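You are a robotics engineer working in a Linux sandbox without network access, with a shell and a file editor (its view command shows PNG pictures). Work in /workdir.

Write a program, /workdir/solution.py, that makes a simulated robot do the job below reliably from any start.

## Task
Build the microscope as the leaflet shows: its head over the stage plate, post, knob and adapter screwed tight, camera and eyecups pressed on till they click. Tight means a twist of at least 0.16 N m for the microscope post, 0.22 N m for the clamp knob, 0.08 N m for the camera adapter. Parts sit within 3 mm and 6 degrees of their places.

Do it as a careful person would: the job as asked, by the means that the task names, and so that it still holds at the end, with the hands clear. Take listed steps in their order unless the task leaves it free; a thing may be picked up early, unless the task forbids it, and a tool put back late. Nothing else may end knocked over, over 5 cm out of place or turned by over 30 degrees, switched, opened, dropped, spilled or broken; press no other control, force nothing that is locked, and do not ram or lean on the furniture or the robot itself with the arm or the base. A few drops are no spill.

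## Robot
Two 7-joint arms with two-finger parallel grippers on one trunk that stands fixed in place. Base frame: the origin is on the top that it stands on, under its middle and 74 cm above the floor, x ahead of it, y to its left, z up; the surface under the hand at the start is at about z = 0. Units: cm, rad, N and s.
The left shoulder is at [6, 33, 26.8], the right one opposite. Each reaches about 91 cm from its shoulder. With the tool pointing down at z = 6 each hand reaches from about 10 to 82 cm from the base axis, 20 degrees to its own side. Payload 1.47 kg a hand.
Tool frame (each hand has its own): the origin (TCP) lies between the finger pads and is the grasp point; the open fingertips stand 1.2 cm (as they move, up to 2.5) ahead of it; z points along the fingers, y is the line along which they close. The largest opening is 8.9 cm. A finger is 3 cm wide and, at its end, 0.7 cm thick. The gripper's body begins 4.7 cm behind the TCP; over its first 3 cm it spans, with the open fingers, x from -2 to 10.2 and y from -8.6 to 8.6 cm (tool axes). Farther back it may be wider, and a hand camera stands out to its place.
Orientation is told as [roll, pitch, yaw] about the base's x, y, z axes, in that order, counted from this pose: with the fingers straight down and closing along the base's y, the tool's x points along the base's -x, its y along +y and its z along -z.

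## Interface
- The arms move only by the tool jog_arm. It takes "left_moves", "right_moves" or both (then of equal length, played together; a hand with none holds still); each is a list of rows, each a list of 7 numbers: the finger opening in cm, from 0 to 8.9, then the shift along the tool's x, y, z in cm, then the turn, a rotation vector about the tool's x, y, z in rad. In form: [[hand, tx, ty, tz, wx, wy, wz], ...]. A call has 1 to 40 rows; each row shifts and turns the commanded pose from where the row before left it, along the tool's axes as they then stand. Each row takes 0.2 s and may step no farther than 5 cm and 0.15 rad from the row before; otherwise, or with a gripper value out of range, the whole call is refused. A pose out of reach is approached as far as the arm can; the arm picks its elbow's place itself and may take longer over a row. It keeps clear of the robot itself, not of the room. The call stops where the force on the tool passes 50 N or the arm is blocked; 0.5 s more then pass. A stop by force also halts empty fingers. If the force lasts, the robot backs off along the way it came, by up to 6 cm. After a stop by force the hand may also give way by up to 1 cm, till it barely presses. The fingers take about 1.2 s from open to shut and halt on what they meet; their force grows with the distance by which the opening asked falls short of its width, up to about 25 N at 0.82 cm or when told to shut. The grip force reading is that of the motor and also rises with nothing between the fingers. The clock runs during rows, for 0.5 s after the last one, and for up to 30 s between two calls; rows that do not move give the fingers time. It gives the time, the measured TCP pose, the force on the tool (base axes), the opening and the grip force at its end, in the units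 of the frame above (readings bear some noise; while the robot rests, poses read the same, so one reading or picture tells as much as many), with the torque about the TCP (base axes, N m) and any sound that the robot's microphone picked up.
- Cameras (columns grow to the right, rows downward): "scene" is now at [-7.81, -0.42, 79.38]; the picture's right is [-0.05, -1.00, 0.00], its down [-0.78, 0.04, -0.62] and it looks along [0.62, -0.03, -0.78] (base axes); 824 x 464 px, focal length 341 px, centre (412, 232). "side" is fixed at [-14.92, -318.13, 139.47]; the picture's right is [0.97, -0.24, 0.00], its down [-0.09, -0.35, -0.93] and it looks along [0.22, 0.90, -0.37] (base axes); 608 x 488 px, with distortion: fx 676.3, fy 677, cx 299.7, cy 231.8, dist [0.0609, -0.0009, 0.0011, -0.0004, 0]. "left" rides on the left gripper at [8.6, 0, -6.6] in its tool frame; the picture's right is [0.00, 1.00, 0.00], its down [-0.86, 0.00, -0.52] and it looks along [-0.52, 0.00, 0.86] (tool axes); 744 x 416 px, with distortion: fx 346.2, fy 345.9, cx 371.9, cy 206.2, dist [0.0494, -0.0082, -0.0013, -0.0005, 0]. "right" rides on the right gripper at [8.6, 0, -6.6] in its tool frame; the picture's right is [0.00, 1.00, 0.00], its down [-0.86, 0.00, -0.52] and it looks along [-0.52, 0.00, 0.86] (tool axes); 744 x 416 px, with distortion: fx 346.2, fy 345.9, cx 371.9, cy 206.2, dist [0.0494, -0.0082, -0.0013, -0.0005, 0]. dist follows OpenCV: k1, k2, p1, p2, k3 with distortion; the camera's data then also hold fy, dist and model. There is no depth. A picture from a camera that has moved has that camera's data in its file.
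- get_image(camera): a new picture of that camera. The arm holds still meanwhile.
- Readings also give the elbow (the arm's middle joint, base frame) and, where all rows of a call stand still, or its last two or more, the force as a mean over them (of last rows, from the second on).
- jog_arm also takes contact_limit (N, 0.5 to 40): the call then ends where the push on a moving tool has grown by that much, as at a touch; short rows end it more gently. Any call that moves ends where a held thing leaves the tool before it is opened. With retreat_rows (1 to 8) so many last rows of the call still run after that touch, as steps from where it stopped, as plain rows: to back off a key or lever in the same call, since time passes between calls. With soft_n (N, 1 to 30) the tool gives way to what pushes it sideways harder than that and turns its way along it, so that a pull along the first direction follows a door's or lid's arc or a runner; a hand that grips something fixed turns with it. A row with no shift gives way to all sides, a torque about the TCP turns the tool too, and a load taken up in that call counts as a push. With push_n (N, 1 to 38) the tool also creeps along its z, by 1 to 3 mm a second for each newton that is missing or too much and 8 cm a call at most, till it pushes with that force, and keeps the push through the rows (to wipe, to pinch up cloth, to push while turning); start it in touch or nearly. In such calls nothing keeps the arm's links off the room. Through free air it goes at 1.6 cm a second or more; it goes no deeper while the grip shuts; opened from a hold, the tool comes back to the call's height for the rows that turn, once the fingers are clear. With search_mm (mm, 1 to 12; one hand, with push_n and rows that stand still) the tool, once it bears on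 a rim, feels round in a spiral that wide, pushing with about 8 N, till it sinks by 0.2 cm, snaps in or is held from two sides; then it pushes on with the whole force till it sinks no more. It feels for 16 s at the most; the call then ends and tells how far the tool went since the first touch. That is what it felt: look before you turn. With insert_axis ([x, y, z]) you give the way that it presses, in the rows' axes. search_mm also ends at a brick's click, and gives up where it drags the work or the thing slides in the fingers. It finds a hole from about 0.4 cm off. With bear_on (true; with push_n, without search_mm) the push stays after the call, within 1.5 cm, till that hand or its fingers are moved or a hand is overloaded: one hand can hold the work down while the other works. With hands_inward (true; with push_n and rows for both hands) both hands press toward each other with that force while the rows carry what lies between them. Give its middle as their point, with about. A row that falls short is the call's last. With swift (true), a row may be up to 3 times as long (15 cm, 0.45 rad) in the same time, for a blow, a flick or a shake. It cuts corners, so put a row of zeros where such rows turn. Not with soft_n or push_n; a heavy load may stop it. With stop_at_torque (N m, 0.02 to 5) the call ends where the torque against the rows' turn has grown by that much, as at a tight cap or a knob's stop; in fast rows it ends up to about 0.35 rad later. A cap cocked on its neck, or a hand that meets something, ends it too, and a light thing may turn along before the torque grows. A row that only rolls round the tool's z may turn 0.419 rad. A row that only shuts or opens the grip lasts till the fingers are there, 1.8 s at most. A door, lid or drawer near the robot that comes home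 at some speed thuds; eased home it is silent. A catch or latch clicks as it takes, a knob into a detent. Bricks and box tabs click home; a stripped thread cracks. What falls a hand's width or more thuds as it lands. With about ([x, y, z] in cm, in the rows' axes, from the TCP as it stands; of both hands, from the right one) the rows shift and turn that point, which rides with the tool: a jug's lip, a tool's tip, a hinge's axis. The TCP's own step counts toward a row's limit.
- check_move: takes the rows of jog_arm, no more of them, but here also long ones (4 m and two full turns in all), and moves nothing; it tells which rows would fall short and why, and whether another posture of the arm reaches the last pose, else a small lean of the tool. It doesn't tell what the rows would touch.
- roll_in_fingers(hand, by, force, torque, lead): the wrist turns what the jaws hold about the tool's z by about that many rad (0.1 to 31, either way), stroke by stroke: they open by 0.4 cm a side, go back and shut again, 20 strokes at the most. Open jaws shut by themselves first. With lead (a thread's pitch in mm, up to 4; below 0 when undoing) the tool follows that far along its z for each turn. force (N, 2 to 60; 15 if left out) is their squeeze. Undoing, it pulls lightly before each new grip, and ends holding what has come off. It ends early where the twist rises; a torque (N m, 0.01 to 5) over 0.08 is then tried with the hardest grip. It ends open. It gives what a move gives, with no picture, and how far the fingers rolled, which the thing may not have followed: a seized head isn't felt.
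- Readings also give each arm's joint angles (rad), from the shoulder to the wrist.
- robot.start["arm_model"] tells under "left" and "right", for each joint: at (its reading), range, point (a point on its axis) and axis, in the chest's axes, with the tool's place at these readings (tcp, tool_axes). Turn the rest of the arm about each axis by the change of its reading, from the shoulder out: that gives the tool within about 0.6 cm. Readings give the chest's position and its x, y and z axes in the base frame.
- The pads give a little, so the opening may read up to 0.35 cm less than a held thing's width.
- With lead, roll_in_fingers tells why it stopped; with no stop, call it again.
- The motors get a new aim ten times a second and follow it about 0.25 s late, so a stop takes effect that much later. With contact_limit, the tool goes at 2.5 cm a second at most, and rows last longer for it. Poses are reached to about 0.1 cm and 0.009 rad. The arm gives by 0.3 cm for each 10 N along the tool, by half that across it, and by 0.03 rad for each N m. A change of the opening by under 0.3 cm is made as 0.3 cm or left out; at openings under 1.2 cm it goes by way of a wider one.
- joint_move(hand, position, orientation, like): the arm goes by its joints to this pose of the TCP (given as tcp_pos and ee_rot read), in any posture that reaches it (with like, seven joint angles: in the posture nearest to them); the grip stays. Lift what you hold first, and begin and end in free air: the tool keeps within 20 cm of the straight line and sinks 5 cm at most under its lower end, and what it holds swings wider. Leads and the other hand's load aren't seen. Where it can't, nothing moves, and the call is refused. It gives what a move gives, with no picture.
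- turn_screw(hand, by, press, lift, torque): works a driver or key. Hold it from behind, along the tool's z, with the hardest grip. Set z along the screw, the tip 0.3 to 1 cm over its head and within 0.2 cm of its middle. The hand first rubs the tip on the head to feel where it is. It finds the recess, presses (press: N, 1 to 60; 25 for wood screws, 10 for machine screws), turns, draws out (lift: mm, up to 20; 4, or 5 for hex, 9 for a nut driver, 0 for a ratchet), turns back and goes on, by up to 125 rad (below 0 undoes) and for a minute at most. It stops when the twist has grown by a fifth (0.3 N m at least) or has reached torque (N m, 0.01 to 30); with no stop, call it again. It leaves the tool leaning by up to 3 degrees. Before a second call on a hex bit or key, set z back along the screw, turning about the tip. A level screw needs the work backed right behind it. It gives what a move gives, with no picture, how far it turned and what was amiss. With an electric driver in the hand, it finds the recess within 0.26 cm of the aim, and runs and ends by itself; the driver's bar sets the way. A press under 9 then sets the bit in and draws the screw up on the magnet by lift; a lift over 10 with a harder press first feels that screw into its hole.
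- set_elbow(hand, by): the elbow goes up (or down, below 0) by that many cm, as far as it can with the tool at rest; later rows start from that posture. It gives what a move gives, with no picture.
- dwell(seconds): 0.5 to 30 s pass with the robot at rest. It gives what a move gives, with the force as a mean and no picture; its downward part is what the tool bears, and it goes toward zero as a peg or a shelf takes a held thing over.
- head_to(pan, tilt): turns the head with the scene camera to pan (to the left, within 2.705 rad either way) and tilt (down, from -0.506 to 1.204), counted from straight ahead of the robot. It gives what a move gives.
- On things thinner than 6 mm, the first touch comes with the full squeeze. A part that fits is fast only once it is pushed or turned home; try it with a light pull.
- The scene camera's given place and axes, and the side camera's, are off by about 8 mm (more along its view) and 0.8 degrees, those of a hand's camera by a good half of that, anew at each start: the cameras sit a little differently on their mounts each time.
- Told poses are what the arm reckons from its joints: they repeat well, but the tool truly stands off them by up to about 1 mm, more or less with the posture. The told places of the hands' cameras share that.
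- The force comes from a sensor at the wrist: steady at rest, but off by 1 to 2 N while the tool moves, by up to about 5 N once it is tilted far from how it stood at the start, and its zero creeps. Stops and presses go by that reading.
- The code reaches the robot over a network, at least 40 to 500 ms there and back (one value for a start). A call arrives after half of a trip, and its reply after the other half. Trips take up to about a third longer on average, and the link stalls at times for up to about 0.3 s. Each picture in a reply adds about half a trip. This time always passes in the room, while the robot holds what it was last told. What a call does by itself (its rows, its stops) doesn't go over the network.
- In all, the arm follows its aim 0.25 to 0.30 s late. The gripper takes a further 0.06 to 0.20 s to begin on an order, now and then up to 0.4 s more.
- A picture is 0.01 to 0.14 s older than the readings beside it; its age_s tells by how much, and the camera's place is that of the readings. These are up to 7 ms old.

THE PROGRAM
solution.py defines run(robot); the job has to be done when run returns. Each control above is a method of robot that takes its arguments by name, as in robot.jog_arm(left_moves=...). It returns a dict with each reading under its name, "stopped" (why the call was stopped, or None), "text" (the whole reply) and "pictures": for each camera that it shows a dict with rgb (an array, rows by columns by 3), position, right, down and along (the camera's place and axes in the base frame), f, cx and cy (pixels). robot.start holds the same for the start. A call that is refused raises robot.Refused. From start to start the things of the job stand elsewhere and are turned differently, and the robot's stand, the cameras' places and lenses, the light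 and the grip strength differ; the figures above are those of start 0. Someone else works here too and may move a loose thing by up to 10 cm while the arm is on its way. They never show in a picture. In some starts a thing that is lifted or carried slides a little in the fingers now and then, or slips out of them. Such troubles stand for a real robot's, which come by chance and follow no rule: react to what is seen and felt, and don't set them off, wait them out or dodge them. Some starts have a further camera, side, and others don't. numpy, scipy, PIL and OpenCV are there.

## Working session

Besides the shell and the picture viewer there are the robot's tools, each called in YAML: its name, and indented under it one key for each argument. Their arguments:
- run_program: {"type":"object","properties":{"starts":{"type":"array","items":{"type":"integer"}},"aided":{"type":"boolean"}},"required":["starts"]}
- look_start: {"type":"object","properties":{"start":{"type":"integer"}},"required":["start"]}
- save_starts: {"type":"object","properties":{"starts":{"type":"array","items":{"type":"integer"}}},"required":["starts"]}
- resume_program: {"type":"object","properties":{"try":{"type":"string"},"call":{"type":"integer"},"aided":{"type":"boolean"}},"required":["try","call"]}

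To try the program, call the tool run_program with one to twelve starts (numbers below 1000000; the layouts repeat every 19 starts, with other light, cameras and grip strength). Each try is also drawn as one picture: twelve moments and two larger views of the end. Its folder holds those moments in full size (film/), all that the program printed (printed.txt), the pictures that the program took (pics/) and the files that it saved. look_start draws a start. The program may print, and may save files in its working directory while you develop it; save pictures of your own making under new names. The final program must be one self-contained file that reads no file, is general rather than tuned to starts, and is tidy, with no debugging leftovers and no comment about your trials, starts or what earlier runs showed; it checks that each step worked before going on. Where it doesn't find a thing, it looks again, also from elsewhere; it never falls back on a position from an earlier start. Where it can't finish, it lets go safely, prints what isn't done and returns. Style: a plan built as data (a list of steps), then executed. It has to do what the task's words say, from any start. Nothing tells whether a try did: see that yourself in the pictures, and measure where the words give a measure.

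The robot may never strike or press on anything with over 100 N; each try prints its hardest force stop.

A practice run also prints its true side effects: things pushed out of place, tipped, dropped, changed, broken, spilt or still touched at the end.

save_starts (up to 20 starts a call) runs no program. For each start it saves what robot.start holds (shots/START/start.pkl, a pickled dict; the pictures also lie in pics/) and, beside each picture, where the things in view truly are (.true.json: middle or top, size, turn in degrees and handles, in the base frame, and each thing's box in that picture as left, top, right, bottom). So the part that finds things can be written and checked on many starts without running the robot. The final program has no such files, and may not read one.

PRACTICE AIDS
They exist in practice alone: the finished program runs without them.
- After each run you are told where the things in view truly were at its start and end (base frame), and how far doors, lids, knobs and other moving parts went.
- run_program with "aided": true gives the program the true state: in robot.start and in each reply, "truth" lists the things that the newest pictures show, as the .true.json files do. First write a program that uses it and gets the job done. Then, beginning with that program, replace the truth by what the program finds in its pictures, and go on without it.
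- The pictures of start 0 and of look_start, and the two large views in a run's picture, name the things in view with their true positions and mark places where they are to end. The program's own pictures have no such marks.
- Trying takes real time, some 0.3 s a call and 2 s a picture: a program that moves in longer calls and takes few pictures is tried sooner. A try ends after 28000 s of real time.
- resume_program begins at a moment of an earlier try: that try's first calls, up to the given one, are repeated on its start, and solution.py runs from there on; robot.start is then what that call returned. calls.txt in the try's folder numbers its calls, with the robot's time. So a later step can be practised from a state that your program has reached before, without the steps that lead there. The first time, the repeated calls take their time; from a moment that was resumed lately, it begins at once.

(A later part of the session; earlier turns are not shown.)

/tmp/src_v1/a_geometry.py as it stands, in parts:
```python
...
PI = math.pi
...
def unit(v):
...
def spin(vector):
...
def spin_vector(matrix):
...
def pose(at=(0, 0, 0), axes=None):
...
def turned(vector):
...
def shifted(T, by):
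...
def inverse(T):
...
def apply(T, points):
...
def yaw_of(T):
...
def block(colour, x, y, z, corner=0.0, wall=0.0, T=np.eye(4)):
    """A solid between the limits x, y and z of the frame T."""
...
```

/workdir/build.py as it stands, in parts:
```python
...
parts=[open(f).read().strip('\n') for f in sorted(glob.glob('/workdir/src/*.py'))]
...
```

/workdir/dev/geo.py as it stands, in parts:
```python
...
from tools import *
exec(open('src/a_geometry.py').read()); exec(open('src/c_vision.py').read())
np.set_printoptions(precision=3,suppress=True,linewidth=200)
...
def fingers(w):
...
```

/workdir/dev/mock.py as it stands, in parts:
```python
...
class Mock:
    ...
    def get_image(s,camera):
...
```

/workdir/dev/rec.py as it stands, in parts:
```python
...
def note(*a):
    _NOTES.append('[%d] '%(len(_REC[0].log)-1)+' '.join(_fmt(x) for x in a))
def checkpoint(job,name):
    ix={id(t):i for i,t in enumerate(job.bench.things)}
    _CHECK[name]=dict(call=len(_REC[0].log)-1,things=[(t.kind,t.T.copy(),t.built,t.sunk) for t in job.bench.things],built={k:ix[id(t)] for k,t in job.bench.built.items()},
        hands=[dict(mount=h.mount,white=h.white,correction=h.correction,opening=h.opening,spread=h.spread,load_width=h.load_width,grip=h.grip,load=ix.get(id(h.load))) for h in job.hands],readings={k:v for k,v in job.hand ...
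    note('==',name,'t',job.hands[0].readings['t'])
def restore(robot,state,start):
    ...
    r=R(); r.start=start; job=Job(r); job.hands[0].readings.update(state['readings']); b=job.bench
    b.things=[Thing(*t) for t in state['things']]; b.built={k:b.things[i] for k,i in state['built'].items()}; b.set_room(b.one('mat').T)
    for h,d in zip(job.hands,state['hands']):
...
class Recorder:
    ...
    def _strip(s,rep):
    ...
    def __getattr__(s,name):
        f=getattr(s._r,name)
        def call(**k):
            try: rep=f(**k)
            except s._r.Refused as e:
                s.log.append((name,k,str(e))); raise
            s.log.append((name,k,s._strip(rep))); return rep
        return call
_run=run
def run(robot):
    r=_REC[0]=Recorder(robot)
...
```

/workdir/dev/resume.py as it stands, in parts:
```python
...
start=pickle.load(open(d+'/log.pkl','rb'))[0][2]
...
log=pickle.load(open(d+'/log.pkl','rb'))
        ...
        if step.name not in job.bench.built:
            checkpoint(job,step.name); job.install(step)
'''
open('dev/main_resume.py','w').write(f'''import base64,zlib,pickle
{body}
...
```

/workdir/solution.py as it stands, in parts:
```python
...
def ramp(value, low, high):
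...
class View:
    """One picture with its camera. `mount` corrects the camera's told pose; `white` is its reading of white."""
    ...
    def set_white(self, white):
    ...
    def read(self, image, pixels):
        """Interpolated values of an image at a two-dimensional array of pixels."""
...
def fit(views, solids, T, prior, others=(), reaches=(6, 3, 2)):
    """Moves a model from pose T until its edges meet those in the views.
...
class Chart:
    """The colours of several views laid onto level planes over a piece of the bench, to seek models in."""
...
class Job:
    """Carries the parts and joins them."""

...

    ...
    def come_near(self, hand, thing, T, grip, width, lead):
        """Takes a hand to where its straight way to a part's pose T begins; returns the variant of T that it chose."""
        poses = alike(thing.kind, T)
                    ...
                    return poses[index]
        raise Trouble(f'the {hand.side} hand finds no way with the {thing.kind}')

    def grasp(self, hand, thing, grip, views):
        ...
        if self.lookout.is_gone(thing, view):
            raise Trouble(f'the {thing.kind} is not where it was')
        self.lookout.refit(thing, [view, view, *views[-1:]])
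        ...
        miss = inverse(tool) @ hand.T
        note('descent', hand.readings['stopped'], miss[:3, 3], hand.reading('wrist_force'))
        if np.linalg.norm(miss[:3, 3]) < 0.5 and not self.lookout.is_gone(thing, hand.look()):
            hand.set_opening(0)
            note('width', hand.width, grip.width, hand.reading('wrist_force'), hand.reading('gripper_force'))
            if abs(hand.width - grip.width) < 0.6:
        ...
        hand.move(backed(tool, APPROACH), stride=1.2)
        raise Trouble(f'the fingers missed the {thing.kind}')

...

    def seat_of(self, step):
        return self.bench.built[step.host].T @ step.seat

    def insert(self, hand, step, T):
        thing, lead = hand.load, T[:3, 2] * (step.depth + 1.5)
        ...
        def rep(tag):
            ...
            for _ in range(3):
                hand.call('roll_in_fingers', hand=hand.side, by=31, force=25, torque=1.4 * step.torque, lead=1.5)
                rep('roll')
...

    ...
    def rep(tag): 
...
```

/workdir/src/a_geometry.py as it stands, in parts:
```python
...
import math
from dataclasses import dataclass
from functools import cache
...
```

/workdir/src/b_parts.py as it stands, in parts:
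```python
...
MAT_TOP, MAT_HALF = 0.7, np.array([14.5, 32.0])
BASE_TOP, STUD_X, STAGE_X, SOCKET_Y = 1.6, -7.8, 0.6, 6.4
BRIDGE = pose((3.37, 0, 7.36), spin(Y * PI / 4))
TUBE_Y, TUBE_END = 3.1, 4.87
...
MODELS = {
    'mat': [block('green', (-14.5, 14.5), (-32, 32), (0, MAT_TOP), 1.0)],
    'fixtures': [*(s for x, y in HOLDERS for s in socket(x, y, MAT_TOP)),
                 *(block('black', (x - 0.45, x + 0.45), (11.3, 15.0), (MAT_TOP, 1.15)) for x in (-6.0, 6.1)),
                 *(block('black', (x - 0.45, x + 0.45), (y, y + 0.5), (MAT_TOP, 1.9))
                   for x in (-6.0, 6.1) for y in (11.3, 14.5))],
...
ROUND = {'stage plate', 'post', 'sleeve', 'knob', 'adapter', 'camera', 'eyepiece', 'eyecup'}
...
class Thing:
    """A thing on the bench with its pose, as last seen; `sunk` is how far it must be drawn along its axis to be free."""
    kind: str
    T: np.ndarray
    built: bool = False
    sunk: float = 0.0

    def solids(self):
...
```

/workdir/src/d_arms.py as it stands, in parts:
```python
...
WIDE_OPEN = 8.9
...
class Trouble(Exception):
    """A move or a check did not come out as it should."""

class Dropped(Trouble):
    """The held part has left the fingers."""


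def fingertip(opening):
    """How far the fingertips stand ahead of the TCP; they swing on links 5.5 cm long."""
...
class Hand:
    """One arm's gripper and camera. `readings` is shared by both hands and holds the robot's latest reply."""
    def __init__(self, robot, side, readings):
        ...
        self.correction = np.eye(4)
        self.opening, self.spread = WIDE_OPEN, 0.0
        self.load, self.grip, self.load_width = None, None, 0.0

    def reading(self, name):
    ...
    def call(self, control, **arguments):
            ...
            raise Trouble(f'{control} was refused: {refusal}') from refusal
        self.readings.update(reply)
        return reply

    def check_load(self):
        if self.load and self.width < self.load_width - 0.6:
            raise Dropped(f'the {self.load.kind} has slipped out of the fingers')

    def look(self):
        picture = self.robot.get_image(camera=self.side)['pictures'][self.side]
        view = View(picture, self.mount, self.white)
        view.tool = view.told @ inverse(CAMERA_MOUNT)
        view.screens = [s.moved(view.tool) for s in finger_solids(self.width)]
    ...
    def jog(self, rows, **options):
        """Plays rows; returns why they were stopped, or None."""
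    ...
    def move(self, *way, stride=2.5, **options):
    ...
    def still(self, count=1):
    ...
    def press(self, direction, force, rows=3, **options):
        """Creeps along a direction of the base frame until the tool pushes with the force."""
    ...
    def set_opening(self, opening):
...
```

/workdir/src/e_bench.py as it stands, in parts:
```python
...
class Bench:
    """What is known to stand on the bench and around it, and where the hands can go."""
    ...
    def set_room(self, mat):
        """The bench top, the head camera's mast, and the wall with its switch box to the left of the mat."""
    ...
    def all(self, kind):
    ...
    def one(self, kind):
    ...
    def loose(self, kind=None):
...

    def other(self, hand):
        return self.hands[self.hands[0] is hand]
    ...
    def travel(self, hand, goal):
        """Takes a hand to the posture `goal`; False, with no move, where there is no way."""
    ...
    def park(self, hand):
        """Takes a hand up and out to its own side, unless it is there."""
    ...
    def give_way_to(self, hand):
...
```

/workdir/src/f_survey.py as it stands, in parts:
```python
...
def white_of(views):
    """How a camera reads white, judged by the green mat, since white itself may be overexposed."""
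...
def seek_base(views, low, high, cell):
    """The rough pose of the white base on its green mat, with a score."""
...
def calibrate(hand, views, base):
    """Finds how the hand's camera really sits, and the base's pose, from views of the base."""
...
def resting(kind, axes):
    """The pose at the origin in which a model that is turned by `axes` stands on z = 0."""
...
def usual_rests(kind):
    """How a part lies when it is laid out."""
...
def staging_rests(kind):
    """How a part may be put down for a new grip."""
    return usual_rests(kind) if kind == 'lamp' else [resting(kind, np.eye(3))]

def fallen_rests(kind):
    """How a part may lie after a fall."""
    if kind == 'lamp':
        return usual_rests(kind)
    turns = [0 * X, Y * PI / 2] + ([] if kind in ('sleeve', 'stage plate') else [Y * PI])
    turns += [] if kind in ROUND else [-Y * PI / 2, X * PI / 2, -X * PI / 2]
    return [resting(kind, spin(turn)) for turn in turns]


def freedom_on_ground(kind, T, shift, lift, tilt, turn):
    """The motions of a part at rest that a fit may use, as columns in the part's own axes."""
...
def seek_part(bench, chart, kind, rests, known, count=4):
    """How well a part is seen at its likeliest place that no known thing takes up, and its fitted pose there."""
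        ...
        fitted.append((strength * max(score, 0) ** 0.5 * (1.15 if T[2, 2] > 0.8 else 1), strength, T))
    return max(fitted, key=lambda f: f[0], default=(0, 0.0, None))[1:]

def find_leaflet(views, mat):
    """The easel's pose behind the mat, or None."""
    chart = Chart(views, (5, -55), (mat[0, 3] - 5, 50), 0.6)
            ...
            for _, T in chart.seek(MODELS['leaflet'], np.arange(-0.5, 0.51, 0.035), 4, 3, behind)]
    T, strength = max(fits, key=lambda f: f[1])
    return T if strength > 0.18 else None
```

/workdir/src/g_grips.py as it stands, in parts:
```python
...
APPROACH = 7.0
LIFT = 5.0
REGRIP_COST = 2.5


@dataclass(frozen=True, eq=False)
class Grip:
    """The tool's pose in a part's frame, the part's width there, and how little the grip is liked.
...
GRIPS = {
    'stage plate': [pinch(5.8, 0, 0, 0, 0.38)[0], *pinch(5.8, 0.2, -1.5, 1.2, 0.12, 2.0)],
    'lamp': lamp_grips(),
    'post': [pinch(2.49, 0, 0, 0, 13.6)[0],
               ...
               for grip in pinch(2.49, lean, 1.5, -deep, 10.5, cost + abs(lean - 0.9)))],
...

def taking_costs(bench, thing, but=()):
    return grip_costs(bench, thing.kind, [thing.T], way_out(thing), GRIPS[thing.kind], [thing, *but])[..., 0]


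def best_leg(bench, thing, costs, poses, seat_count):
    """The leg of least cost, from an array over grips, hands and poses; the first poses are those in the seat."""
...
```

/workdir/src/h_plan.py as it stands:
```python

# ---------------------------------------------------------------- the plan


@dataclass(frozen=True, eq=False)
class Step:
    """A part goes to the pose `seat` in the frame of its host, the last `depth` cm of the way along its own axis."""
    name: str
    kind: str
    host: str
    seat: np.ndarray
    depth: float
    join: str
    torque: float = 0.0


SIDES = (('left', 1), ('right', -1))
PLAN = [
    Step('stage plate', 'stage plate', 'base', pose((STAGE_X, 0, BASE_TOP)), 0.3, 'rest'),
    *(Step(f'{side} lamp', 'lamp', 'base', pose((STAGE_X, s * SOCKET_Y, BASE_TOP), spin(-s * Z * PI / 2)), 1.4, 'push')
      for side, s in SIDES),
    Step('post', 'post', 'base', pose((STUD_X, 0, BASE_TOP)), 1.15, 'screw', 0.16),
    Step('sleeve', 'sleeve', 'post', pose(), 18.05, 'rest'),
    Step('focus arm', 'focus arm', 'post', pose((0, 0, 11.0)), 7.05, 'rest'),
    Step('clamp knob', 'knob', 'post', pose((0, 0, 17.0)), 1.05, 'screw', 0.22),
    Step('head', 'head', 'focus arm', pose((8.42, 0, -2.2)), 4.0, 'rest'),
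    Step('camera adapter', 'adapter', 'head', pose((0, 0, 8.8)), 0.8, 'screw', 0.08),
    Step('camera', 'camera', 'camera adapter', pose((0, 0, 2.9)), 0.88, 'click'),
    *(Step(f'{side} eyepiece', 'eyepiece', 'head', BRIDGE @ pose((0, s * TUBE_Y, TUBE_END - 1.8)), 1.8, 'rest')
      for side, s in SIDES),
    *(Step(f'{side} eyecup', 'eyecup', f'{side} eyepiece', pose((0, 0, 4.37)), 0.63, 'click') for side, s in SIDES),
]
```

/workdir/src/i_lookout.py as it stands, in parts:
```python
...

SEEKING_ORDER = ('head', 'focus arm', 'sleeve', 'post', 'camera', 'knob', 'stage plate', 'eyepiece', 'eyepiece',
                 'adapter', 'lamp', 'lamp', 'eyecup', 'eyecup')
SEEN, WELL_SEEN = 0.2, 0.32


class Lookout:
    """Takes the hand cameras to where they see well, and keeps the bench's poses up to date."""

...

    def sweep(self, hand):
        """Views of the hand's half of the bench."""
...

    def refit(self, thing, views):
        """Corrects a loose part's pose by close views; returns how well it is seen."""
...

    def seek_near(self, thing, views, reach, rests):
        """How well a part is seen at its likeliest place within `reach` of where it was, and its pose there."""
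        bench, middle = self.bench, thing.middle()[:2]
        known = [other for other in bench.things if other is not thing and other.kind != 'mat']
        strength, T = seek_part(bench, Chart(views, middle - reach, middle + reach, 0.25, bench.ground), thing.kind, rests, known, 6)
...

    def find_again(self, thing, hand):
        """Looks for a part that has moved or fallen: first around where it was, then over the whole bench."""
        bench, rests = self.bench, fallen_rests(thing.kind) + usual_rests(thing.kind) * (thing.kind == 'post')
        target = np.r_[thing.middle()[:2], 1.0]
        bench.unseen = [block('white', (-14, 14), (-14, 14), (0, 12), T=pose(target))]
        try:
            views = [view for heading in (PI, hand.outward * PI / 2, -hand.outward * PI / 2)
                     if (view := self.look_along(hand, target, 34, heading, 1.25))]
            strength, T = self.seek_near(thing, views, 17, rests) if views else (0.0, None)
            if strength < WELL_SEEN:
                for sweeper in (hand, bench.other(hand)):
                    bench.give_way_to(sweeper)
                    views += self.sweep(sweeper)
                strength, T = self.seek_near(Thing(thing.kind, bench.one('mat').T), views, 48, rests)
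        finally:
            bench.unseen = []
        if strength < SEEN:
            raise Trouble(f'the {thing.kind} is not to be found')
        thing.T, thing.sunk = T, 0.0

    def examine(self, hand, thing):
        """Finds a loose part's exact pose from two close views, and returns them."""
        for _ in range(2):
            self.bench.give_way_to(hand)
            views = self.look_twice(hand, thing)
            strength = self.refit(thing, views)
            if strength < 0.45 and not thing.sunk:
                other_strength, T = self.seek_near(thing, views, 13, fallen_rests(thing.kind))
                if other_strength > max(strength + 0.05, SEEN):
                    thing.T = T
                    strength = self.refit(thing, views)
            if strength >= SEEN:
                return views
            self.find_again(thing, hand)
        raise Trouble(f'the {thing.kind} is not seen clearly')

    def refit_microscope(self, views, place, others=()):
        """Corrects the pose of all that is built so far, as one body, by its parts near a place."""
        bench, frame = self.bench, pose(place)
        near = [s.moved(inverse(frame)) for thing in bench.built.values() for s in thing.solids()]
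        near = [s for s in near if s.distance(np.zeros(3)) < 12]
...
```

```bash
cd /workdir && cp -r src /tmp/src_v2 && python3 - <<'E'
import re
def sub(f,a,b,n=1):
    s=open(f).read(); assert s.count(a)>=1,(f,a); open(f,'w').write(s.replace(a,b) if n==0 else s.replace(a,b,n))
# parts
sub('src/b_parts.py','''    """A thing on the bench with its pose, as last seen; `sunk` is how far it must be drawn along its axis to be free."""
    kind: str
    T: np.ndarray
    built: bool = False
    sunk: float = 0.0
''','''    """A thing on the bench with its pose, as last seen.

    `sunk` is how far it must be drawn along its axis to be free; `failed` lists the hands and grips that failed on it.
    """
    kind: str
    T: np.ndarray
    built: bool = False
    sunk: float = 0.0
    failed: list = field(default_factory=list)
''')
sub('src/a_geometry.py','from dataclasses import dataclass','from dataclasses import dataclass, field')
# hand
sub('src/d_arms.py','''        self.opening, self.spread = WIDE_OPEN, 0.0
        self.load, self.grip, self.load_width = None, None, 0.0
''','''        self.opening, self.loose_opening = WIDE_OPEN, WIDE_OPEN
        self.load, self.grip, self.load_width, self.least_width = None, None, 0.0, 0.0
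        self.sounds = ''
''')
sub('src/d_arms.py','''        self.readings.update(reply)
        return reply

    def check_load(self):
        if self.load and self.width < self.load_width - 0.6:
            raise Dropped(f'the {self.load.kind} has slipped out of the fingers')

    def look(self):
        picture = self.robot.get_image(camera=self.side)['pictures'][self.side]
''','''        self.readings.update(reply)
        self.sounds += str(reply.get('heard', ''))
        return reply

    def check_load(self):
        if self.load and self.width < self.least_width:
            raise Trouble(f'the {self.load.kind} has slipped')

    def look(self):
        picture = self.call('get_image', camera=self.side)['pictures'][self.side]
''')
sub('src/d_arms.py','''class Dropped(Trouble):
    """The held part has left the fingers."""


''','')
# grips
sub('src/g_grips.py','''def taking_costs(bench, thing, but=()):
    return grip_costs(bench, thing.kind, [thing.T], way_out(thing), GRIPS[thing.kind], [thing, *but])[..., 0]
''','''def taking_costs(bench, thing, but=()):
    grips = GRIPS[thing.kind]
    failures = np.array([[thing.failed.count((hand, grip)) for hand in bench.hands] for grip in grips])
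    return grip_costs(bench, thing.kind, [thing.T], way_out(thing), grips, [thing, *but])[..., 0] + failures ** 2
''')
sub('src/g_grips.py','''REGRIP_COST = 2.5
''','''REGRIP_COST = 2.5
GIVE = {'eyecup': 1.7}
''')
open('src/h_plan.py','w').write('''# ---------------------------------------------------------------- the plan


@dataclass(frozen=True, eq=False)
class Step:
    """A part goes to the pose `seat` in the frame of its host, the last `depth` cm of the way along its own axis.

    It is set in, screwed tight or pressed till it clicks; a thread or a catch first stops it `catch` cm short.
    """
    name: str
    kind: str
    host: str
    seat: np.ndarray
    depth: float
    join: str = 'set'
    catch: float = 0.0
    torque: float = 0.0


SIDES = (('left', 1), ('right', -1))
PLAN = [
    Step('stage plate', 'stage plate', 'base', pose((STAGE_X, 0, BASE_TOP)), 0.3),
    *(Step(f'{side} lamp', 'lamp', 'base', pose((STAGE_X, s * SOCKET_Y, BASE_TOP), spin(-s * Z * PI / 2)), 1.4)
      for side, s in SIDES),
    Step('post', 'post', 'base', pose((STUD_X, 0, BASE_TOP)), 1.15, 'screw', 0.45, 0.16),
    Step('sleeve', 'sleeve', 'post', pose(), 18.05),
    Step('focus arm', 'focus arm', 'post', pose((0, 0, 11.0)), 7.05),
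    Step('clamp knob', 'knob', 'post', pose((0, 0, 17.0)), 1.05, 'screw', 0.75, 0.22),
    Step('head', 'head', 'focus arm', pose((8.42, 0, -2.2)), 4.0),
    Step('camera adapter', 'adapter', 'head', pose((0, 0, 8.8)), 0.8, 'screw', 0.25, 0.08),
    Step('camera', 'camera', 'camera adapter', pose((0, 0, 3.0)), 0.78, 'click', 0.2),
    *(Step(f'{side} eyepiece', 'eyepiece', 'head', BRIDGE @ pose((0, s * TUBE_Y, TUBE_END - 1.8)), 1.8)
      for side, s in SIDES),
    *(Step(f'{side} eyecup', 'eyecup', f'{side} eyepiece', pose((0, 0, 4.37)), 0.63, 'click', 0.22) for side, s in SIDES),
]
''')
# lookout
s=open('src/i_lookout.py').read()
a=s.index('    def sweep(self, hand):'); b=s.index('    def refit(self, thing, views):')
s=s[:a]+'''    def sweep(self, hand, stations=FIRST_SWEEP):
        """Views of the hand's half of the bench."""
        side, mat = hand.outward, self.bench.one('mat').T
        views = [self.look_along(hand, apply(mat, (x, side * y + 2, 0)), distance, side * heading, dip)
                 for x, y, distance, heading, dip in stations]
        return [view for view in views if view]

    def sweep_all(self, first, stations):
        views = []
        for hand in (first, self.bench.other(first)):
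            self.bench.give_way_to(hand)
            views += self.sweep(hand, stations)
        return views

    def assume_base(self, base):
        """Lays the bench out around the base, with wide berths for all that is not yet seen."""
        bench = self.bench
        base = pose((*base[:2, 3], MAT_TOP), spin(Z * yaw_of(base)))
        mat = shifted(base, -Z * MAT_TOP)
        bench.set_room(pose(mat[:3, 3]))
        bench.built['base'] = Thing('base', base, True)
        bench.things = [Thing('mat', mat), bench.built['base']]
        bench.unseen = [block('white', (-27, 24), (-42, 48), (0, 13), T=pose(mat[:3, 3])),
                        *(s.moved(pose((mat[0, 3] - 25, y, 0))) for y in (-4, 4) for s in MODELS['leaflet'])]

    def seek_base_from_above(self, picture):
        scene = View(picture)
        scene.set_white(white_of([scene]))
        self.assume_base(pose(seek_base([scene], (25, -45), (80, 45), 0.5)[1][:3, 3]))

    def calibrate_on_base(self, hand):
        """Views of the base on which the hand's camera has been calibrated."""
        bench = self.bench
        for distance in (28, 34, 25):
            bench.give_way_to(hand)
            base = bench.one('base').T
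            headings = (-hand.outward * PI / 2, PI, hand.outward * PI / 2)
            views = [view for heading in headings if (view := self.look_along(hand, apply(base, 1.3 * Z), distance, heading, 1.3))]
            base, strength = calibrate(hand, views, base) if len(views) > 1 else (base, 0.0)
            note('calibrated', hand.side, len(views), base[:2, 3], yaw_of(base), strength)
            if strength > 0.4:
                self.assume_base(base)
                return views
            hand.mount = np.eye(4)
            bench.park(hand)
            self.seek_base_from_above(hand.call('get_image', camera='scene')['pictures']['scene'])
        raise Trouble('the base is not to be seen')

    def find_things(self, views):
        """The things that the views show, and whether all of them are seen well enough."""
        bench, mat = self.bench, self.bench.one('mat').T
        chart = Chart(views, mat[:2, 3] + (-30, -42), mat[:2, 3] + (25, 50), 0.25, bench.ground)
        found = [find_leaflet(views, mat)]
        known = [bench.one('base'), Thing('fixtures', mat), Thing('leaflet', found[0][1])]
        for kind in SEEKING_ORDER:
            found.append(seek_part(bench, chart, kind, usual_rests(kind), known))
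            if found[-1][0] < SEEN:
                found[-1] = seek_part(bench, chart, kind, all_rests(kind), known)
            known.append(Thing(kind, found[-1][1]))
            note('found', kind, known[-1].T[:3, 3], found[-1][0])
        return known[1:], min(strength for strength, _ in found) >= SEEN

    def survey(self, picture):
        """Finds the base, calibrates both hand cameras on it, and finds the leaflet and the parts."""
        bench, views = self.bench, []
        self.seek_base_from_above(picture)
        for hand in sorted(bench.hands, key=lambda hand: abs(hand.T[1, 3] - bench.one('base').T[1, 3])):
            views += self.calibrate_on_base(hand)
            views += self.sweep(hand)
        things, sure = self.find_things(views)
        if not sure:
            things, _ = self.find_things(views + self.sweep_all(hand, SECOND_SWEEP))
        bench.things, bench.unseen = bench.things + things, []

'''+s[b:]
s=s.replace('''SEEN, WELL_SEEN = 0.2, 0.32
''','''SEEN, WELL_SEEN = 0.2, 0.32
# Each station of a sweep: x and y of its target on the mat, and the camera's distance, heading and dip.
FIRST_SWEEP = ((0, 24, 38, PI / 2, 1.3), (-12, 24, 36, PI, 1.2), (0, 26, 38, -PI / 2, 1.3), (10, 22, 34, 0, 1.15))
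SECOND_SWEEP = ((-18, 8, 34, PI, 1.3), (-12, 32, 28, 2.4, 1.2), (8, 36, 28, 0.8, 1.2), (12, 10, 28, 0, 1.3))
''')
a=s.index('    def find_again(self, thing, hand):'); 
s=s[:a]+'''    def find_again(self, thing, hand):
        """Looks for a part that has moved or fallen: first around where it was, then over the whole bench."""
        bench, rests = self.bench, all_rests(thing.kind)
        target = np.r_[thing.middle()[:2], 1.0]
        thing.T, thing.sunk = pose(target * (1, 1, 0)) @ rests[0], 0.0
        bench.unseen = [block('white', (-14, 14), (-14, 14), (0, 12), T=pose(target))]
        try:
            bench.give_way_to(hand)
            views = [view for heading in (PI, hand.outward * PI / 2, -hand.outward * PI / 2)
                     if (view := self.look_along(hand, target, 34, heading, 1.25))]
            strength, T = self.seek_near(thing, views, 17, rests) if views else (0.0, None)
            for stations, enough in ((FIRST_SWEEP, WELL_SEEN), (SECOND_SWEEP, SEEN)):
                if strength < enough:
                    views += self.sweep_all(hand, stations)
                    strength, T = self.seek_near(thing, views, 48, rests, bench.one('mat').T[:2, 3])
        finally:
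            bench.unseen = []
        if strength < SEEN:
            raise Trouble(f'the {thing.kind} is not to be found')
        thing.T = T

    def examine(self, hand, thing):
        """Finds a loose part's exact pose from two close views, and returns them."""
        for _ in range(2):
            self.bench.give_way_to(hand)
            views = self.look_twice(hand, thing)
            strength = self.refit(thing, views)
            if strength < 0.45 and not thing.sunk:
                other_strength, T = self.seek_near(thing, views, 13, all_rests(thing.kind))
                if other_strength > max(strength + 0.05, SEEN):
                    thing.T = T
                    strength = self.refit(thing, views)
            if strength >= SEEN:
                return views
            self.find_again(thing, hand)
        raise Trouble(f'the {thing.kind} is not seen clearly')

    def refit_microscope(self, views, place, others=()):
        """Corrects the pose of all that is built so far as one body: its turn by the base, its place by what is near."""
        bench, frame = self.bench, pose(place)
        built = list(bench.built.values())
        for things, reach, turn, enough in (([bench.one('base')], np.inf, 0.03, WELL_SEEN), (built, 12, 0.002, SEEN)):
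            solids = [s.moved(inverse(frame)) for thing in things for s in thing.solids()]
            solids = [s for s in solids if s.distance(np.zeros(3)) < reach]
            T, strength = fit(views, solids, frame, np.array([0.3, 0.3, 0.08, 0.002, 0.002, turn]),
                              [*bench.solids([*things, bench.one('mat')]), *others], (8, 4, 2))
            note('microscope', (T - frame)[:3, 3], yaw_of(T) * 57.3, strength)
            if strength >= enough:
                for thing in built:
                    thing.T = pose(T[:3, 3], spin(Z * yaw_of(T))) @ inverse(frame) @ thing.T

    def refit_load(self, hand, view):
        """Corrects how the held part sits between the fingers, where it may have slid or tipped.

        One view tells distance poorly, so a small change along the line of sight is not believed.
        """
        thing, grip = hand.load, hand.grip
        at, axes = grip[:3, 3], grip[:3, :3].T
        shifts = [np.r_[axis * size, 0, 0, 0] for axis, size in zip(axes, (0.3, 0.1, 0.3))]
        turns = [np.r_[np.cross(at, axis), axis] * size for axis, size in zip(axes, (0.01, 0.06, 0.01))]
        was, freedom = view.tool @ inverse(grip), np.transpose(shifts + turns)
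        T, strength = fit([view], MODELS[thing.kind], was, freedom, (), (4, 3, 2))
        slides = [np.eye(4), *(change for s in (-1, 1) for change in (pose(s * 0.7 * X), pose(s * 0.7 * Z), turned(s * 0.15 * Y)))]
        fits = [fit([view], MODELS[thing.kind], view.tool @ slide @ inverse(grip), freedom, (), (12, 6, 3, 2)) for slide in slides]
        note('load fits', strength, np.array([f[1] for f in fits]))
        T, strength = max([(T, 1.2 * strength), *fits], key=lambda f: f[1])
        moved, sight = apply(T, at) - apply(was, at), unit(apply(was, at) - view.eye)
        T = shifted(T, -sight * (moved @ sight) * ramp(np.linalg.norm(moved), 0.45, 0.25))
        note('load', thing.kind, (inverse(view.tool) @ T @ grip)[:3, 3], spin_vector((inverse(view.tool) @ T @ grip)[:3, :3]), 'sight', moved @ sight, strength)
        if strength >= SEEN:
            hand.grip = inverse(T) @ view.tool

    def seat_error(self, step, thing, views):
        """Fits a part at its seat; returns how well it is seen there, and its shift and turn from the seat."""
        bench = self.bench
        seat, others = bench.seat_of(step), bench.solids([thing])
        T, strength = fit(views, MODELS[thing.kind], seat, freedom_on_ground(thing.kind, seat, 0.3, 0.3, 0.05, 0.1), others)
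        error = inverse(seat) @ T
        note('seated', step.name, error[:3, 3], spin_vector(error[:3, :3]) * 57.3, strength)
        return strength, error[:3, 3], spin_vector(error[:3, :3])
'''
s=s.replace('''    def seek_near(self, thing, views, reach, rests):
        """How well a part is seen at its likeliest place within `reach` of where it was, and its pose there."""
        bench, middle = self.bench, thing.middle()[:2]
''','''    def seek_near(self, thing, views, reach, rests, middle=None):
        """How well a part is seen at its likeliest place within `reach` of where it was, and its pose there."""
        bench, middle = self.bench, thing.middle()[:2] if middle is None else middle
''')
open('src/i_lookout.py','w').write(s)
sub('src/f_survey.py','''def fallen_rests(kind):
    """How a part may lie after a fall."""
    if kind == 'lamp':
        return usual_rests(kind)
    turns = [0 * X, Y * PI / 2] + ([] if kind in ('sleeve', 'stage plate') else [Y * PI])
    turns += [] if kind in ROUND else [-Y * PI / 2, X * PI / 2, -X * PI / 2]
    return [resting(kind, spin(turn)) for turn in turns]
''','''def all_rests(kind):
    """How a part may lie, also after a fall."""
    if kind == 'lamp':
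        return usual_rests(kind)
    turns = [0 * X, Y * PI / 2] + ([] if kind in ('sleeve', 'stage plate', 'post') else [Y * PI])
    turns += [] if kind in ROUND else [-Y * PI / 2, X * PI / 2, -X * PI / 2]
    return [resting(kind, spin(turn)) for turn in turns] + usual_rests(kind) * (kind == 'post')
''')
sub('src/f_survey.py','''    return max(fitted, key=lambda f: f[0], default=(0, 0.0, None))[1:]''','''    return max(fitted, key=lambda f: f[0], default=(0, 0.0, bench.one('mat').T @ pose((0, -40, 0))))[1:]''')
sub('src/f_survey.py','''    """The easel's pose behind the mat, or None."""''','''    """How well the easel is seen at its likeliest place behind the mat, and its pose there."""''')
sub('src/f_survey.py','''    T, strength = max(fits, key=lambda f: f[1])
    return T if strength > 0.18 else None''','''    return max(fits, key=lambda f: f[1])[::-1]''')
sub('src/e_bench.py','''    def other(self, hand):''','''    def seat_of(self, step):
        return self.built[step.host].T @ step.seat

    def other(self, hand):''')
E
cat > src/j_job.py <<'E'
# ---------------------------------------------------------------- doing the job

THREAD_PITCH = 0.15
TIGHT = 'rose to the torque asked for'


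class Job:
    """Carries the parts and joins them."""

    def __init__(self, robot):
        readings = dict(robot.start)
        self.hands = [Hand(robot, side, readings) for side in ('left', 'right')]
        self.bench = Bench(self.hands)
        self.lookout = Lookout(self.bench)

    # ---- carrying

    def come_near(self, hand, thing, T, grip, width, lead):
        """Takes a hand to where its straight way to a part's pose T begins; returns the variant of T that it chose."""
        poses = alike(thing.kind, T)
        [result] = access(self.bench, [hand], poses @ grip, width, lead, [thing])
        joints = result.shut_joints if hand.load else result.open_joints
        cost = result.cost + 0.1 * np.abs(joints - hand.joints).sum(1)
        for index in np.argsort(cost)[:4]:
            if np.isfinite(cost[index]):
                hand.loose_opening = result.opening[index]
                if not hand.load:
                    hand.set_opening(hand.loose_opening)
                if self.bench.travel(hand, joints[index]):
                    return poses[index]
        raise Trouble(f'the {hand.side} hand finds no way with the {thing.kind}')

    def grasp(self, hand, thing, grip, views):
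        """Grips a part that the views show, unless it has been moved meanwhile."""
        wary = len(thing.failed) < 3
        thing.T = self.come_near(hand, thing, thing.T, grip.T, grip.width, way_out(thing))
        view = hand.look()
        if wary and self.lookout.is_gone(thing, view):
            raise Trouble(f'the {thing.kind} is not where it was')
        self.lookout.refit(thing, [view, view, views[-1]])
        tool = thing.T @ grip.T
        if not hand.move(backed(tool, 3.5), stride=1.0, contact_limit=6):
            hand.move(tool, stride=0.5, contact_limit=6)
        miss = (inverse(tool) @ hand.T)[:3, 3]
        note('descent', (hand.readings['stopped'] or '')[:20], miss, hand.reading('wrist_force'))
        if np.linalg.norm(miss) < 0.5 and not (wary and self.lookout.is_gone(thing, hand.look())):
            hand.set_opening(0)
            note('width', hand.width, grip.width, hand.reading('wrist_force'), hand.reading('gripper_force'))
            if -0.6 - GIVE.get(thing.kind, 0) < hand.width - grip.width < 0.6:
                hand.load, hand.grip = thing, grip.held @ pose(miss * (1, 0, 1))
                hand.load_width, hand.least_width = grip.width, hand.width - 0.6 - GIVE.get(thing.kind, 0) * bool(thing.sunk)
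                return
        self.back_off(hand)
        raise Trouble(f'the fingers missed the {thing.kind}')

    def lift(self, hand):
        """Lifts the gripped part clear; tells whether it came."""
        stopped = hand.move(shifted(hand.T, way_out(hand.load)), stride=0.8, contact_limit=12)
        note('lifted', stopped, hand.width, hand.reading('wrist_force'))
        if not stopped:
            hand.load.sunk = 0.0
        return not stopped

    def back_off(self, hand):
        hand.set_opening(hand.loose_opening)
        hand.move(backed(hand.T, APPROACH), stride=1.2)

    def release(self, hand, sunk=0.0):
        thing, hand.load = hand.load, None
        thing.T, thing.sunk = hand.T @ inverse(hand.grip), sunk
        self.back_off(hand)

    def put_down(self, hand, T):
        thing = hand.load
        T = self.come_near(hand, thing, T, hand.grip, hand.load_width, LIFT * Z)
        if thing.kind not in GIVE:
            self.lookout.refit_load(hand, hand.look())
        if not hand.move(shifted(T, 0.6 * Z) @ hand.grip, stride=1.0, contact_limit=4):
            hand.move(shifted(T, -0.3 * Z) @ hand.grip, stride=0.1, contact_limit=2.5)
        hand.press(-Z, 1.5)
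        note('put down', (hand.T @ inverse(hand.grip) - T)[:3, 3], hand.reading('wrist_force'))
        self.release(hand)
        thing.T = T

    def set_aside(self, hand):
        """Puts the held part down at the handiest free place."""
        bench, thing = self.bench, hand.load
        poses, cramped = free_poses(bench, thing, 30)
        costs = grip_costs(bench, thing.kind, poses, LIFT * Z, [Grip(hand.grip, hand.load_width, 0)], [thing])
        self.put_down(hand, poses[np.argmin(costs[0, self.hands.index(hand)] + cramped)])

    # ---- joining

    def lower(self, hand, step, goal):
        """Lets the held part down along the axis of its seat until it bears; tells whether it has gone in."""
        axis = goal[:3, 2]

        def height():
            return (inverse(goal) @ hand.T @ inverse(hand.grip))[2, 3] - step.catch

        near = np.clip((step.depth - step.catch) / 2, 0.25, 0.45)
        hand.move(shifted(goal, axis * (step.depth + 0.4)) @ hand.grip, stride=0.5, contact_limit=4)
        rep('above', hand, goal)
        for _ in range(2):
            deep = shifted(hand.T, -axis * (height() + step.catch))
            hand.move(deep, stride=0.2 if step.depth < 5 else 0.5, contact_limit=4, soft_n=1.5)
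            hand.press(-axis, 3)
            rep('press', hand, goal)
            if height() < near:
                return height() > -1.0
            found = hand.press(-axis, 8, search_mm=4) or ''
            rep('search', hand, goal)
            if 'snap' in hand.sounds or height() < (near + 0.4 if 'sank' in found else near):
                return True
            if 'sank' not in found:
                break
        return False

    def screw(self, hand, step):
        """Turns the part between the fingers until it is tight; tells whether it is."""
        thing, hand.load = hand.load, None
        left, tight = 2 * PI * step.catch / THREAD_PITCH + 25, False
        try:
            while left > 0 and not tight:
                reply = hand.call('roll_in_fingers', hand=hand.side, by=31, force=25, torque=1.4 * step.torque,
                                  lead=10 * THREAD_PITCH)
                note('roll', reply.get('fingers rolled'), reply['stopped'], hand.sounds)
                left -= max(abs(reply.get('fingers rolled', 0)), 8)
                tight = TIGHT in (reply['stopped'] or '')
        finally:
            hand.load = thing
        return tight

    def click(self, hand, axis):
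        """Presses the part harder and harder until it is heard to click; tells whether it did."""
        for force in (10, 14, 17, 20, 24, 30):
            if 'snap' in hand.sounds or 'click' in hand.sounds:
                break
            hand.press(-axis, force, 5)
            note('push', force, hand.reading('wrist_force'), hand.sounds)
        return 'snap' in hand.sounds or 'click' in hand.sounds

    def fasten(self, hand, step):
        """Makes the part in the seat fast as the step asks, and lets go of it."""
        fast = (self.screw(hand, step) if step.join == 'screw' else
                self.click(hand, self.bench.seat_of(step)[:3, 2]) if step.join == 'click' else True)
        self.release(hand, step.depth)
        if not fast:
            raise Trouble(f'the {step.name} has not come fast')

    def insert(self, hand, step, T):
        """Brings the held part over the pose T in its seat and lets it down into it."""
        bench, thing, lead = self.bench, hand.load, T[:3, 2] * (step.depth + 1.5)
        variant = inverse(bench.seat_of(step)) @ self.come_near(hand, thing, T, hand.grip, hand.load_width, lead)
        checkpoint(self, step.name + ' hover')
        for _ in range(2):
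            view = hand.look()
            self.lookout.refit_load(hand, view)
            held = Thing(thing.kind, view.tool @ inverse(hand.grip))
            self.lookout.refit_microscope([view], T[:3, 3] + lead, held.solids())
            goal, hand.sounds = bench.seat_of(step) @ variant, ''
            if self.lower(hand, step, goal):
                return
            rise = (shifted(goal, lead) @ hand.grip - hand.T)[:3, 3] @ goal[:3, 2]
            if hand.move(shifted(hand.T, rise * goal[:3, 2]), stride=0.5, contact_limit=12):
                return
        raise Trouble(f'the {step.name} does not go in')

    # ---- a whole step

    def recover(self, hand):
        """Frees a hand after a trouble: it sets its part aside, or looks for it if it has lost it."""
        thing = hand.load
        if thing is None:
            return
        hand.load = None
        hand.jog(hand.still(6))
        if hand.width > 0.3:
            hand.load, hand.least_width = thing, 0.3
            self.set_aside(hand)
        else:
            thing.T = hand.T @ inverse(hand.grip)
            hand.move(shifted(hand.T, 4 * Z), stride=1.0, contact_limit=8)
            hand.set_opening(WIDE_OPEN)
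            self.lookout.find_again(thing, hand)

    def carry(self, step, leg, views):
        """Takes a part along one leg of its way."""
        hand, thing = leg.hand, leg.thing
        self.bench.give_way_to(hand)
        self.grasp(hand, thing, leg.grip, views)
        hand.sounds = ''
        if not self.lift(hand):
            if not (leg.in_seat and thing.sunk):
                self.release(hand, thing.sunk)
                raise Trouble(f'the {thing.kind} does not come free')
        elif leg.in_seat:
            self.insert(hand, step, leg.T)
        else:
            return self.put_down(hand, leg.T)
        self.fasten(hand, step)

    def bring(self, step):
        """Brings a part into its seat, leg by leg, and makes it fast there; returns the last leg."""
        bench, examined, reason = self.bench, {}, 'it needs too many new grips'
        things = bench.loose(step.kind)
        for _ in range(30):
            try:
                for hand in self.hands:
                    self.recover(hand)
                things = [thing for thing in things if thing.sunk] or things
                goal = bench.seat_of(step)
                leg = next_leg(bench, things, goal, goal[:3, 2] * (step.depth + 1.5), step.join == 'screw')
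                note('leg', leg.thing.kind, leg.cost, *((leg.hand.side, GRIPS[leg.thing.kind].index(leg.grip), leg.T[:3, 3], leg.in_seat) if leg.hand else ()))
                if leg.cost == np.inf:
                    unsure = [thing for thing in things if all(thing is not seen for _, seen in examined)]
                    if not unsure:
                        reason = 'the fingers find no way to it'
                        break
                    leg = Leg(np.inf, unsure[0], min(self.hands, key=lambda h: -h.outward * unsure[0].T[1, 3]))
                if (leg.hand, leg.thing) not in examined:
                    examined[leg.hand, leg.thing] = self.lookout.examine(leg.hand, leg.thing)
                    continue
                views, examined = examined[leg.hand, leg.thing], {}
                leg.thing.failed.append((leg.hand, leg.grip))
                self.carry(step, leg, views)
                leg.thing.failed.pop()
                if leg.T is goal:
                    return leg
                things = [leg.thing] if leg.thing in things and leg.cost > 0 else things
            except Trouble as trouble:
                note('TROUBLE', trouble, self.hands[0].readings['stopped'], [hand.sounds for hand in self.hands])
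                examined, reason = {}, str(trouble)
        raise Trouble(reason)

    def confirm(self, step, hand, thing):
        """Looks at a part that has been let go in its seat; if it sits right, it joins the microscope."""
        bench = self.bench
        views = self.lookout.look_twice(hand, thing)
        self.lookout.refit_microscope(views, thing.middle())
        strength, shift, turn = self.lookout.seat_error(step, thing, views)
        if strength < SEEN:
            return False
        seat = bench.seat_of(step)
        thing.T = seat @ pose(shift, spin(turn))
        limit = 0.025 if thing.kind == 'focus arm' else 0.07
        if step.join == 'set' and (np.linalg.norm(shift) > 0.28 or abs(turn[2]) > limit or np.linalg.norm(turn) > 0.09):
            return False
        thing.T, thing.built = seat @ pose(shift, spin(turn * Z)), True
        bench.built[step.name] = thing
        return True

    def install(self, step):
        for _ in range(4):
            leg = self.bring(step)
            if self.confirm(step, leg.hand, leg.thing):
                return
            note('TROUBLE not seated')
        raise Trouble('it does not sit right')

    def finish(self):
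        """Lets go of what is still held, and takes both hands clear."""
        for hand in self.hands:
            try:
                if hand.load:
                    self.set_aside(hand)
            except Trouble:
                if hand.load:
                    hand.load = None
                    hand.move(shifted(hand.T, -hand.T[2, 3] * Z), stride=0.5, contact_limit=3)
                    self.back_off(hand)
        for hand in self.hands:
            self.bench.park(hand)


def run(robot):
    job = Job(robot)
    try:
        job.lookout.survey(robot.start['pictures']['scene'])
        for step in PLAN:
            checkpoint(job, step.name)
            job.install(step)
    except Trouble as trouble:
        print(f'Stopped: {trouble}.')
    try:
        job.finish()
    except Trouble as trouble:
        print(f'The hands are not clear: {trouble}.')
    undone = [step.name for step in PLAN if step.name not in job.bench.built]
    print(f'Not done: {", ".join(undone)}.' if undone else 'The microscope is built.')
E
python3 - <<'E'
s=open('/workdir/dev/rec.py').read()
s=s.replace("def checkpoint(job,name):","""def rep(tag,hand,goal):
    note(tag,(hand.readings['stopped'] or '')[30:130],(inverse(goal)@hand.T@inverse(hand.grip))[:3,3],hand.reading('wrist_force'),hand.width,hand.sounds)
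def checkpoint(job,name):""")
s=s.replace("opening=h.opening,spread=h.spread,","opening=h.opening,loose_opening=h.loose_opening,least_width=h.least_width,")
s=s.replace("b.set_room(b.one('mat').T)","b.set_room(pose(b.one('mat').T[:3,3]))")
s=s.replace("""        f=getattr(s._r,name)
        def call(**k):
            try: rep=f(**k)""","""        f=getattr(s._r,name)
        def call(**k):
            try: rep=f(**k)""")
s=s.replace("s.log.append((name,k,s._strip(rep))); return rep","""s.log.append((name,k,s._strip(rep)))
            if rep.get('heard'): note('HEARD',rep['heard'])
            if rep.get('stopped') and not any(w in rep['stopped'] for w in ('as was asked','torque asked','it sank')): note('STOP',name,rep['stopped'][:200])
            return rep""")
open('/workdir/dev/rec.py','w').write(s)
s=open('/workdir/dev/resume.py').read()
s=s.replace("""            checkpoint(job,step.name); job.install(step)
""","""            checkpoint(job,step.name); job.install(step)
    job.finish()
""")
open('/workdir/dev/resume.py','w').write(s)
E
cd /workdir; python3 build.py rec; python3 -m pyflakes solution.py 2>&1 | head
```

```text
python3.13: No module named pyflakes
```

run_program:
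  starts: [38,39]

```text
start 38: the program ran to its end; ended at 537 s after 254 calls; force stops 0; side effects: none; picture: runs/019_start38/film.png
truly, at the start (base frame, cm): stage plate middle [67.4, 12.9, 0.9], turned -157.0 degrees; spot lamp middle [68.2, -27.0, 0.9], turned -13.0 degrees; spot lamp middle [60.7, -39.5, 1.2], turned 28.0 degrees; spacer sleeve middle [59.1, -22.6, 6.2], turned -30.0 degrees; focus arm middle [45.9, -23.5, 3.7], turned 90.0 degrees; microscope head middle [44.5, -36.9, 6.6], turned -65.0 degrees; eyepiece middle [40.3, 10.8, 3.2], turned -22.0 degrees; eyepiece middle [46.2, 10.5, 3.2], turned 128.0 degrees; microscope post middle [51.3, 5.1, 2.4], turned 90.0 degrees; clamp knob middle [68.4, 24.2, 1.0], turned 25.0 degrees; eyecup middle [54.7, 11.5, 1.5], turned 90.0 degrees; eyecup middle [60.2, 12.1, 1.5], turned 13.0 degrees; camera adapter middle [48.1, 18.5, 2.6], turned -3.0 degrees; microscope camera middle [52.1, 30.3, 1.9], turned 86.0 degrees; microscope leaflet middle [25.8, -18.7, 13.3], turned 90.0 degrees; microscope base middle [51.5, -8.0, 2.2], turned 90.0 degrees
truly, at the end (base frame, cm): stage plate middle [52.1, -8.0, 2.7], turned 172.0 degrees; spot lamp middle [52.1, -12.9, 6.1], turned 90.0 degrees; spot lamp middle [52.1, -3.0, 6.1], turned -90.0 degrees; spacer sleeve middle [59.1, -22.7, 6.2], turned -32.0 degrees; focus arm middle [45.9, -23.5, 3.7], turned 90.0 degrees; microscope head middle [44.5, -36.9, 6.6], turned -65.0 degrees; eyepiece middle [40.3, 10.8, 3.2], turned -22.0 degrees; eyepiece middle [46.2, 10.5, 3.2], turned 128.0 degrees; microscope post middle [51.3, 5.1, 2.4], turned 90.0 degrees; clamp knob middle [68.4, 24.2, 1.0], turned 25.0 degrees; eyecup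 middle [54.7, 11.5, 1.5], turned 90.0 degrees; eyecup middle [60.2, 12.1, 1.5], turned 13.0 degrees; camera adapter middle [48.1, 18.5, 2.6], turned -3.0 degrees; microscope camera middle [52.1, 30.3, 1.9], turned 86.0 degrees
Stopped: joint_move was refused: it found no way there; nothing moved.
Not done: post, sleeve, focus arm, clamp knob, head, camera adapter, camera, left eyepiece, right eyepiece, left eyecup, right eyecup.
cpu 117

start 39: the program ran to its end; ended at 202 s after 107 calls; force stops 0; side effects: none; picture: runs/019_start39/film.png
truly, at the start (base frame, cm): stage plate middle [42.6, 41.4, 1.1], turned -178.0 degrees; spot lamp middle [70.0, -15.4, 0.8], turned -66.0 degrees; spot lamp middle [56.5, -11.7, 1.5], turned -142.0 degrees; spacer sleeve middle [60.3, -2.1, 6.2], turned -84.0 degrees; focus arm middle [45.9, -3.5, 3.7], turned 90.0 degrees; microscope head middle [43.9, -17.4, 6.6], turned 76.0 degrees; eyepiece middle [41.5, 31.5, 3.2], turned 90.0 degrees; eyepiece middle [48.0, 31.5, 3.2], turned 90.0 degrees; microscope post middle [51.3, 25.1, 2.4], turned 90.0 degrees; clamp knob middle [50.2, 52.4, 1.0], turned -83.0 degrees; eyecup middle [54.7, 31.5, 1.5], turned 90.0 degrees; eyecup middle [62.2, 32.2, 1.5], turned -11.0 degrees; camera adapter middle [60.7, 45.4, 2.3], turned -131.0 degrees; microscope camera middle [69.7, 23.0, 1.9], turned -49.0 degrees; microscope base middle [51.5, 12.0, 2.2], turned 90.0 degrees; work tray middle [51.5, 12.0, 1.1], turned 90.0 degrees
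truly, at the end (base frame, cm): stage plate middle [52.1, 12.0, 2.7], turned 138.0 degrees; spot lamp middle [70.0, -15.4, 0.8], turned -66.0 degrees; spot lamp middle [52.1, 17.0, 6.1], turned -90.0 degrees; spacer sleeve middle [60.3, -2.1, 6.2], turned -84.0 degrees; focus arm middle [45.9, -3.5, 3.7], turned 90.0 degrees; microscope head middle [43.9, -17.4, 6.6], turned 76.0 degrees; eyepiece middle [41.5, 31.5, 3.2], turned 90.0 degrees; eyepiece middle [48.0, 31.5, 3.2], turned 90.0 degrees; microscope post middle [51.3, 25.1, 2.4], turned 90.0 degrees; clamp knob middle [50.2, 52.4, 1.0], turned -83.0 degrees; eyecup middle [54.7, 31.5, 1.5], turned 90.0 degrees; eyecup middle [62.2, 32.2, 1.5], turned -11.0 degrees; camera adapter middle [60.7, 45.3, 2.3], turned -132.0 degrees; microscope camera middle [69.7, 23.0, 1.9], turned -49.0 degrees; microscope base middle [51.5, 12.0, 2.2], turned 90.0 degrees; work tray middle [51.5, 12.0, 1.1], turned 90.0 degrees
Stopped: the left hand finds no way aside.
The hands are not clear: the left hand finds no way aside.
Not done: right lamp, post, sleeve, focus arm, clamp knob, head, camera adapter, camera, left eyepiece, right eyepiece, left eyecup, right eyecup.
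cpu 153
```

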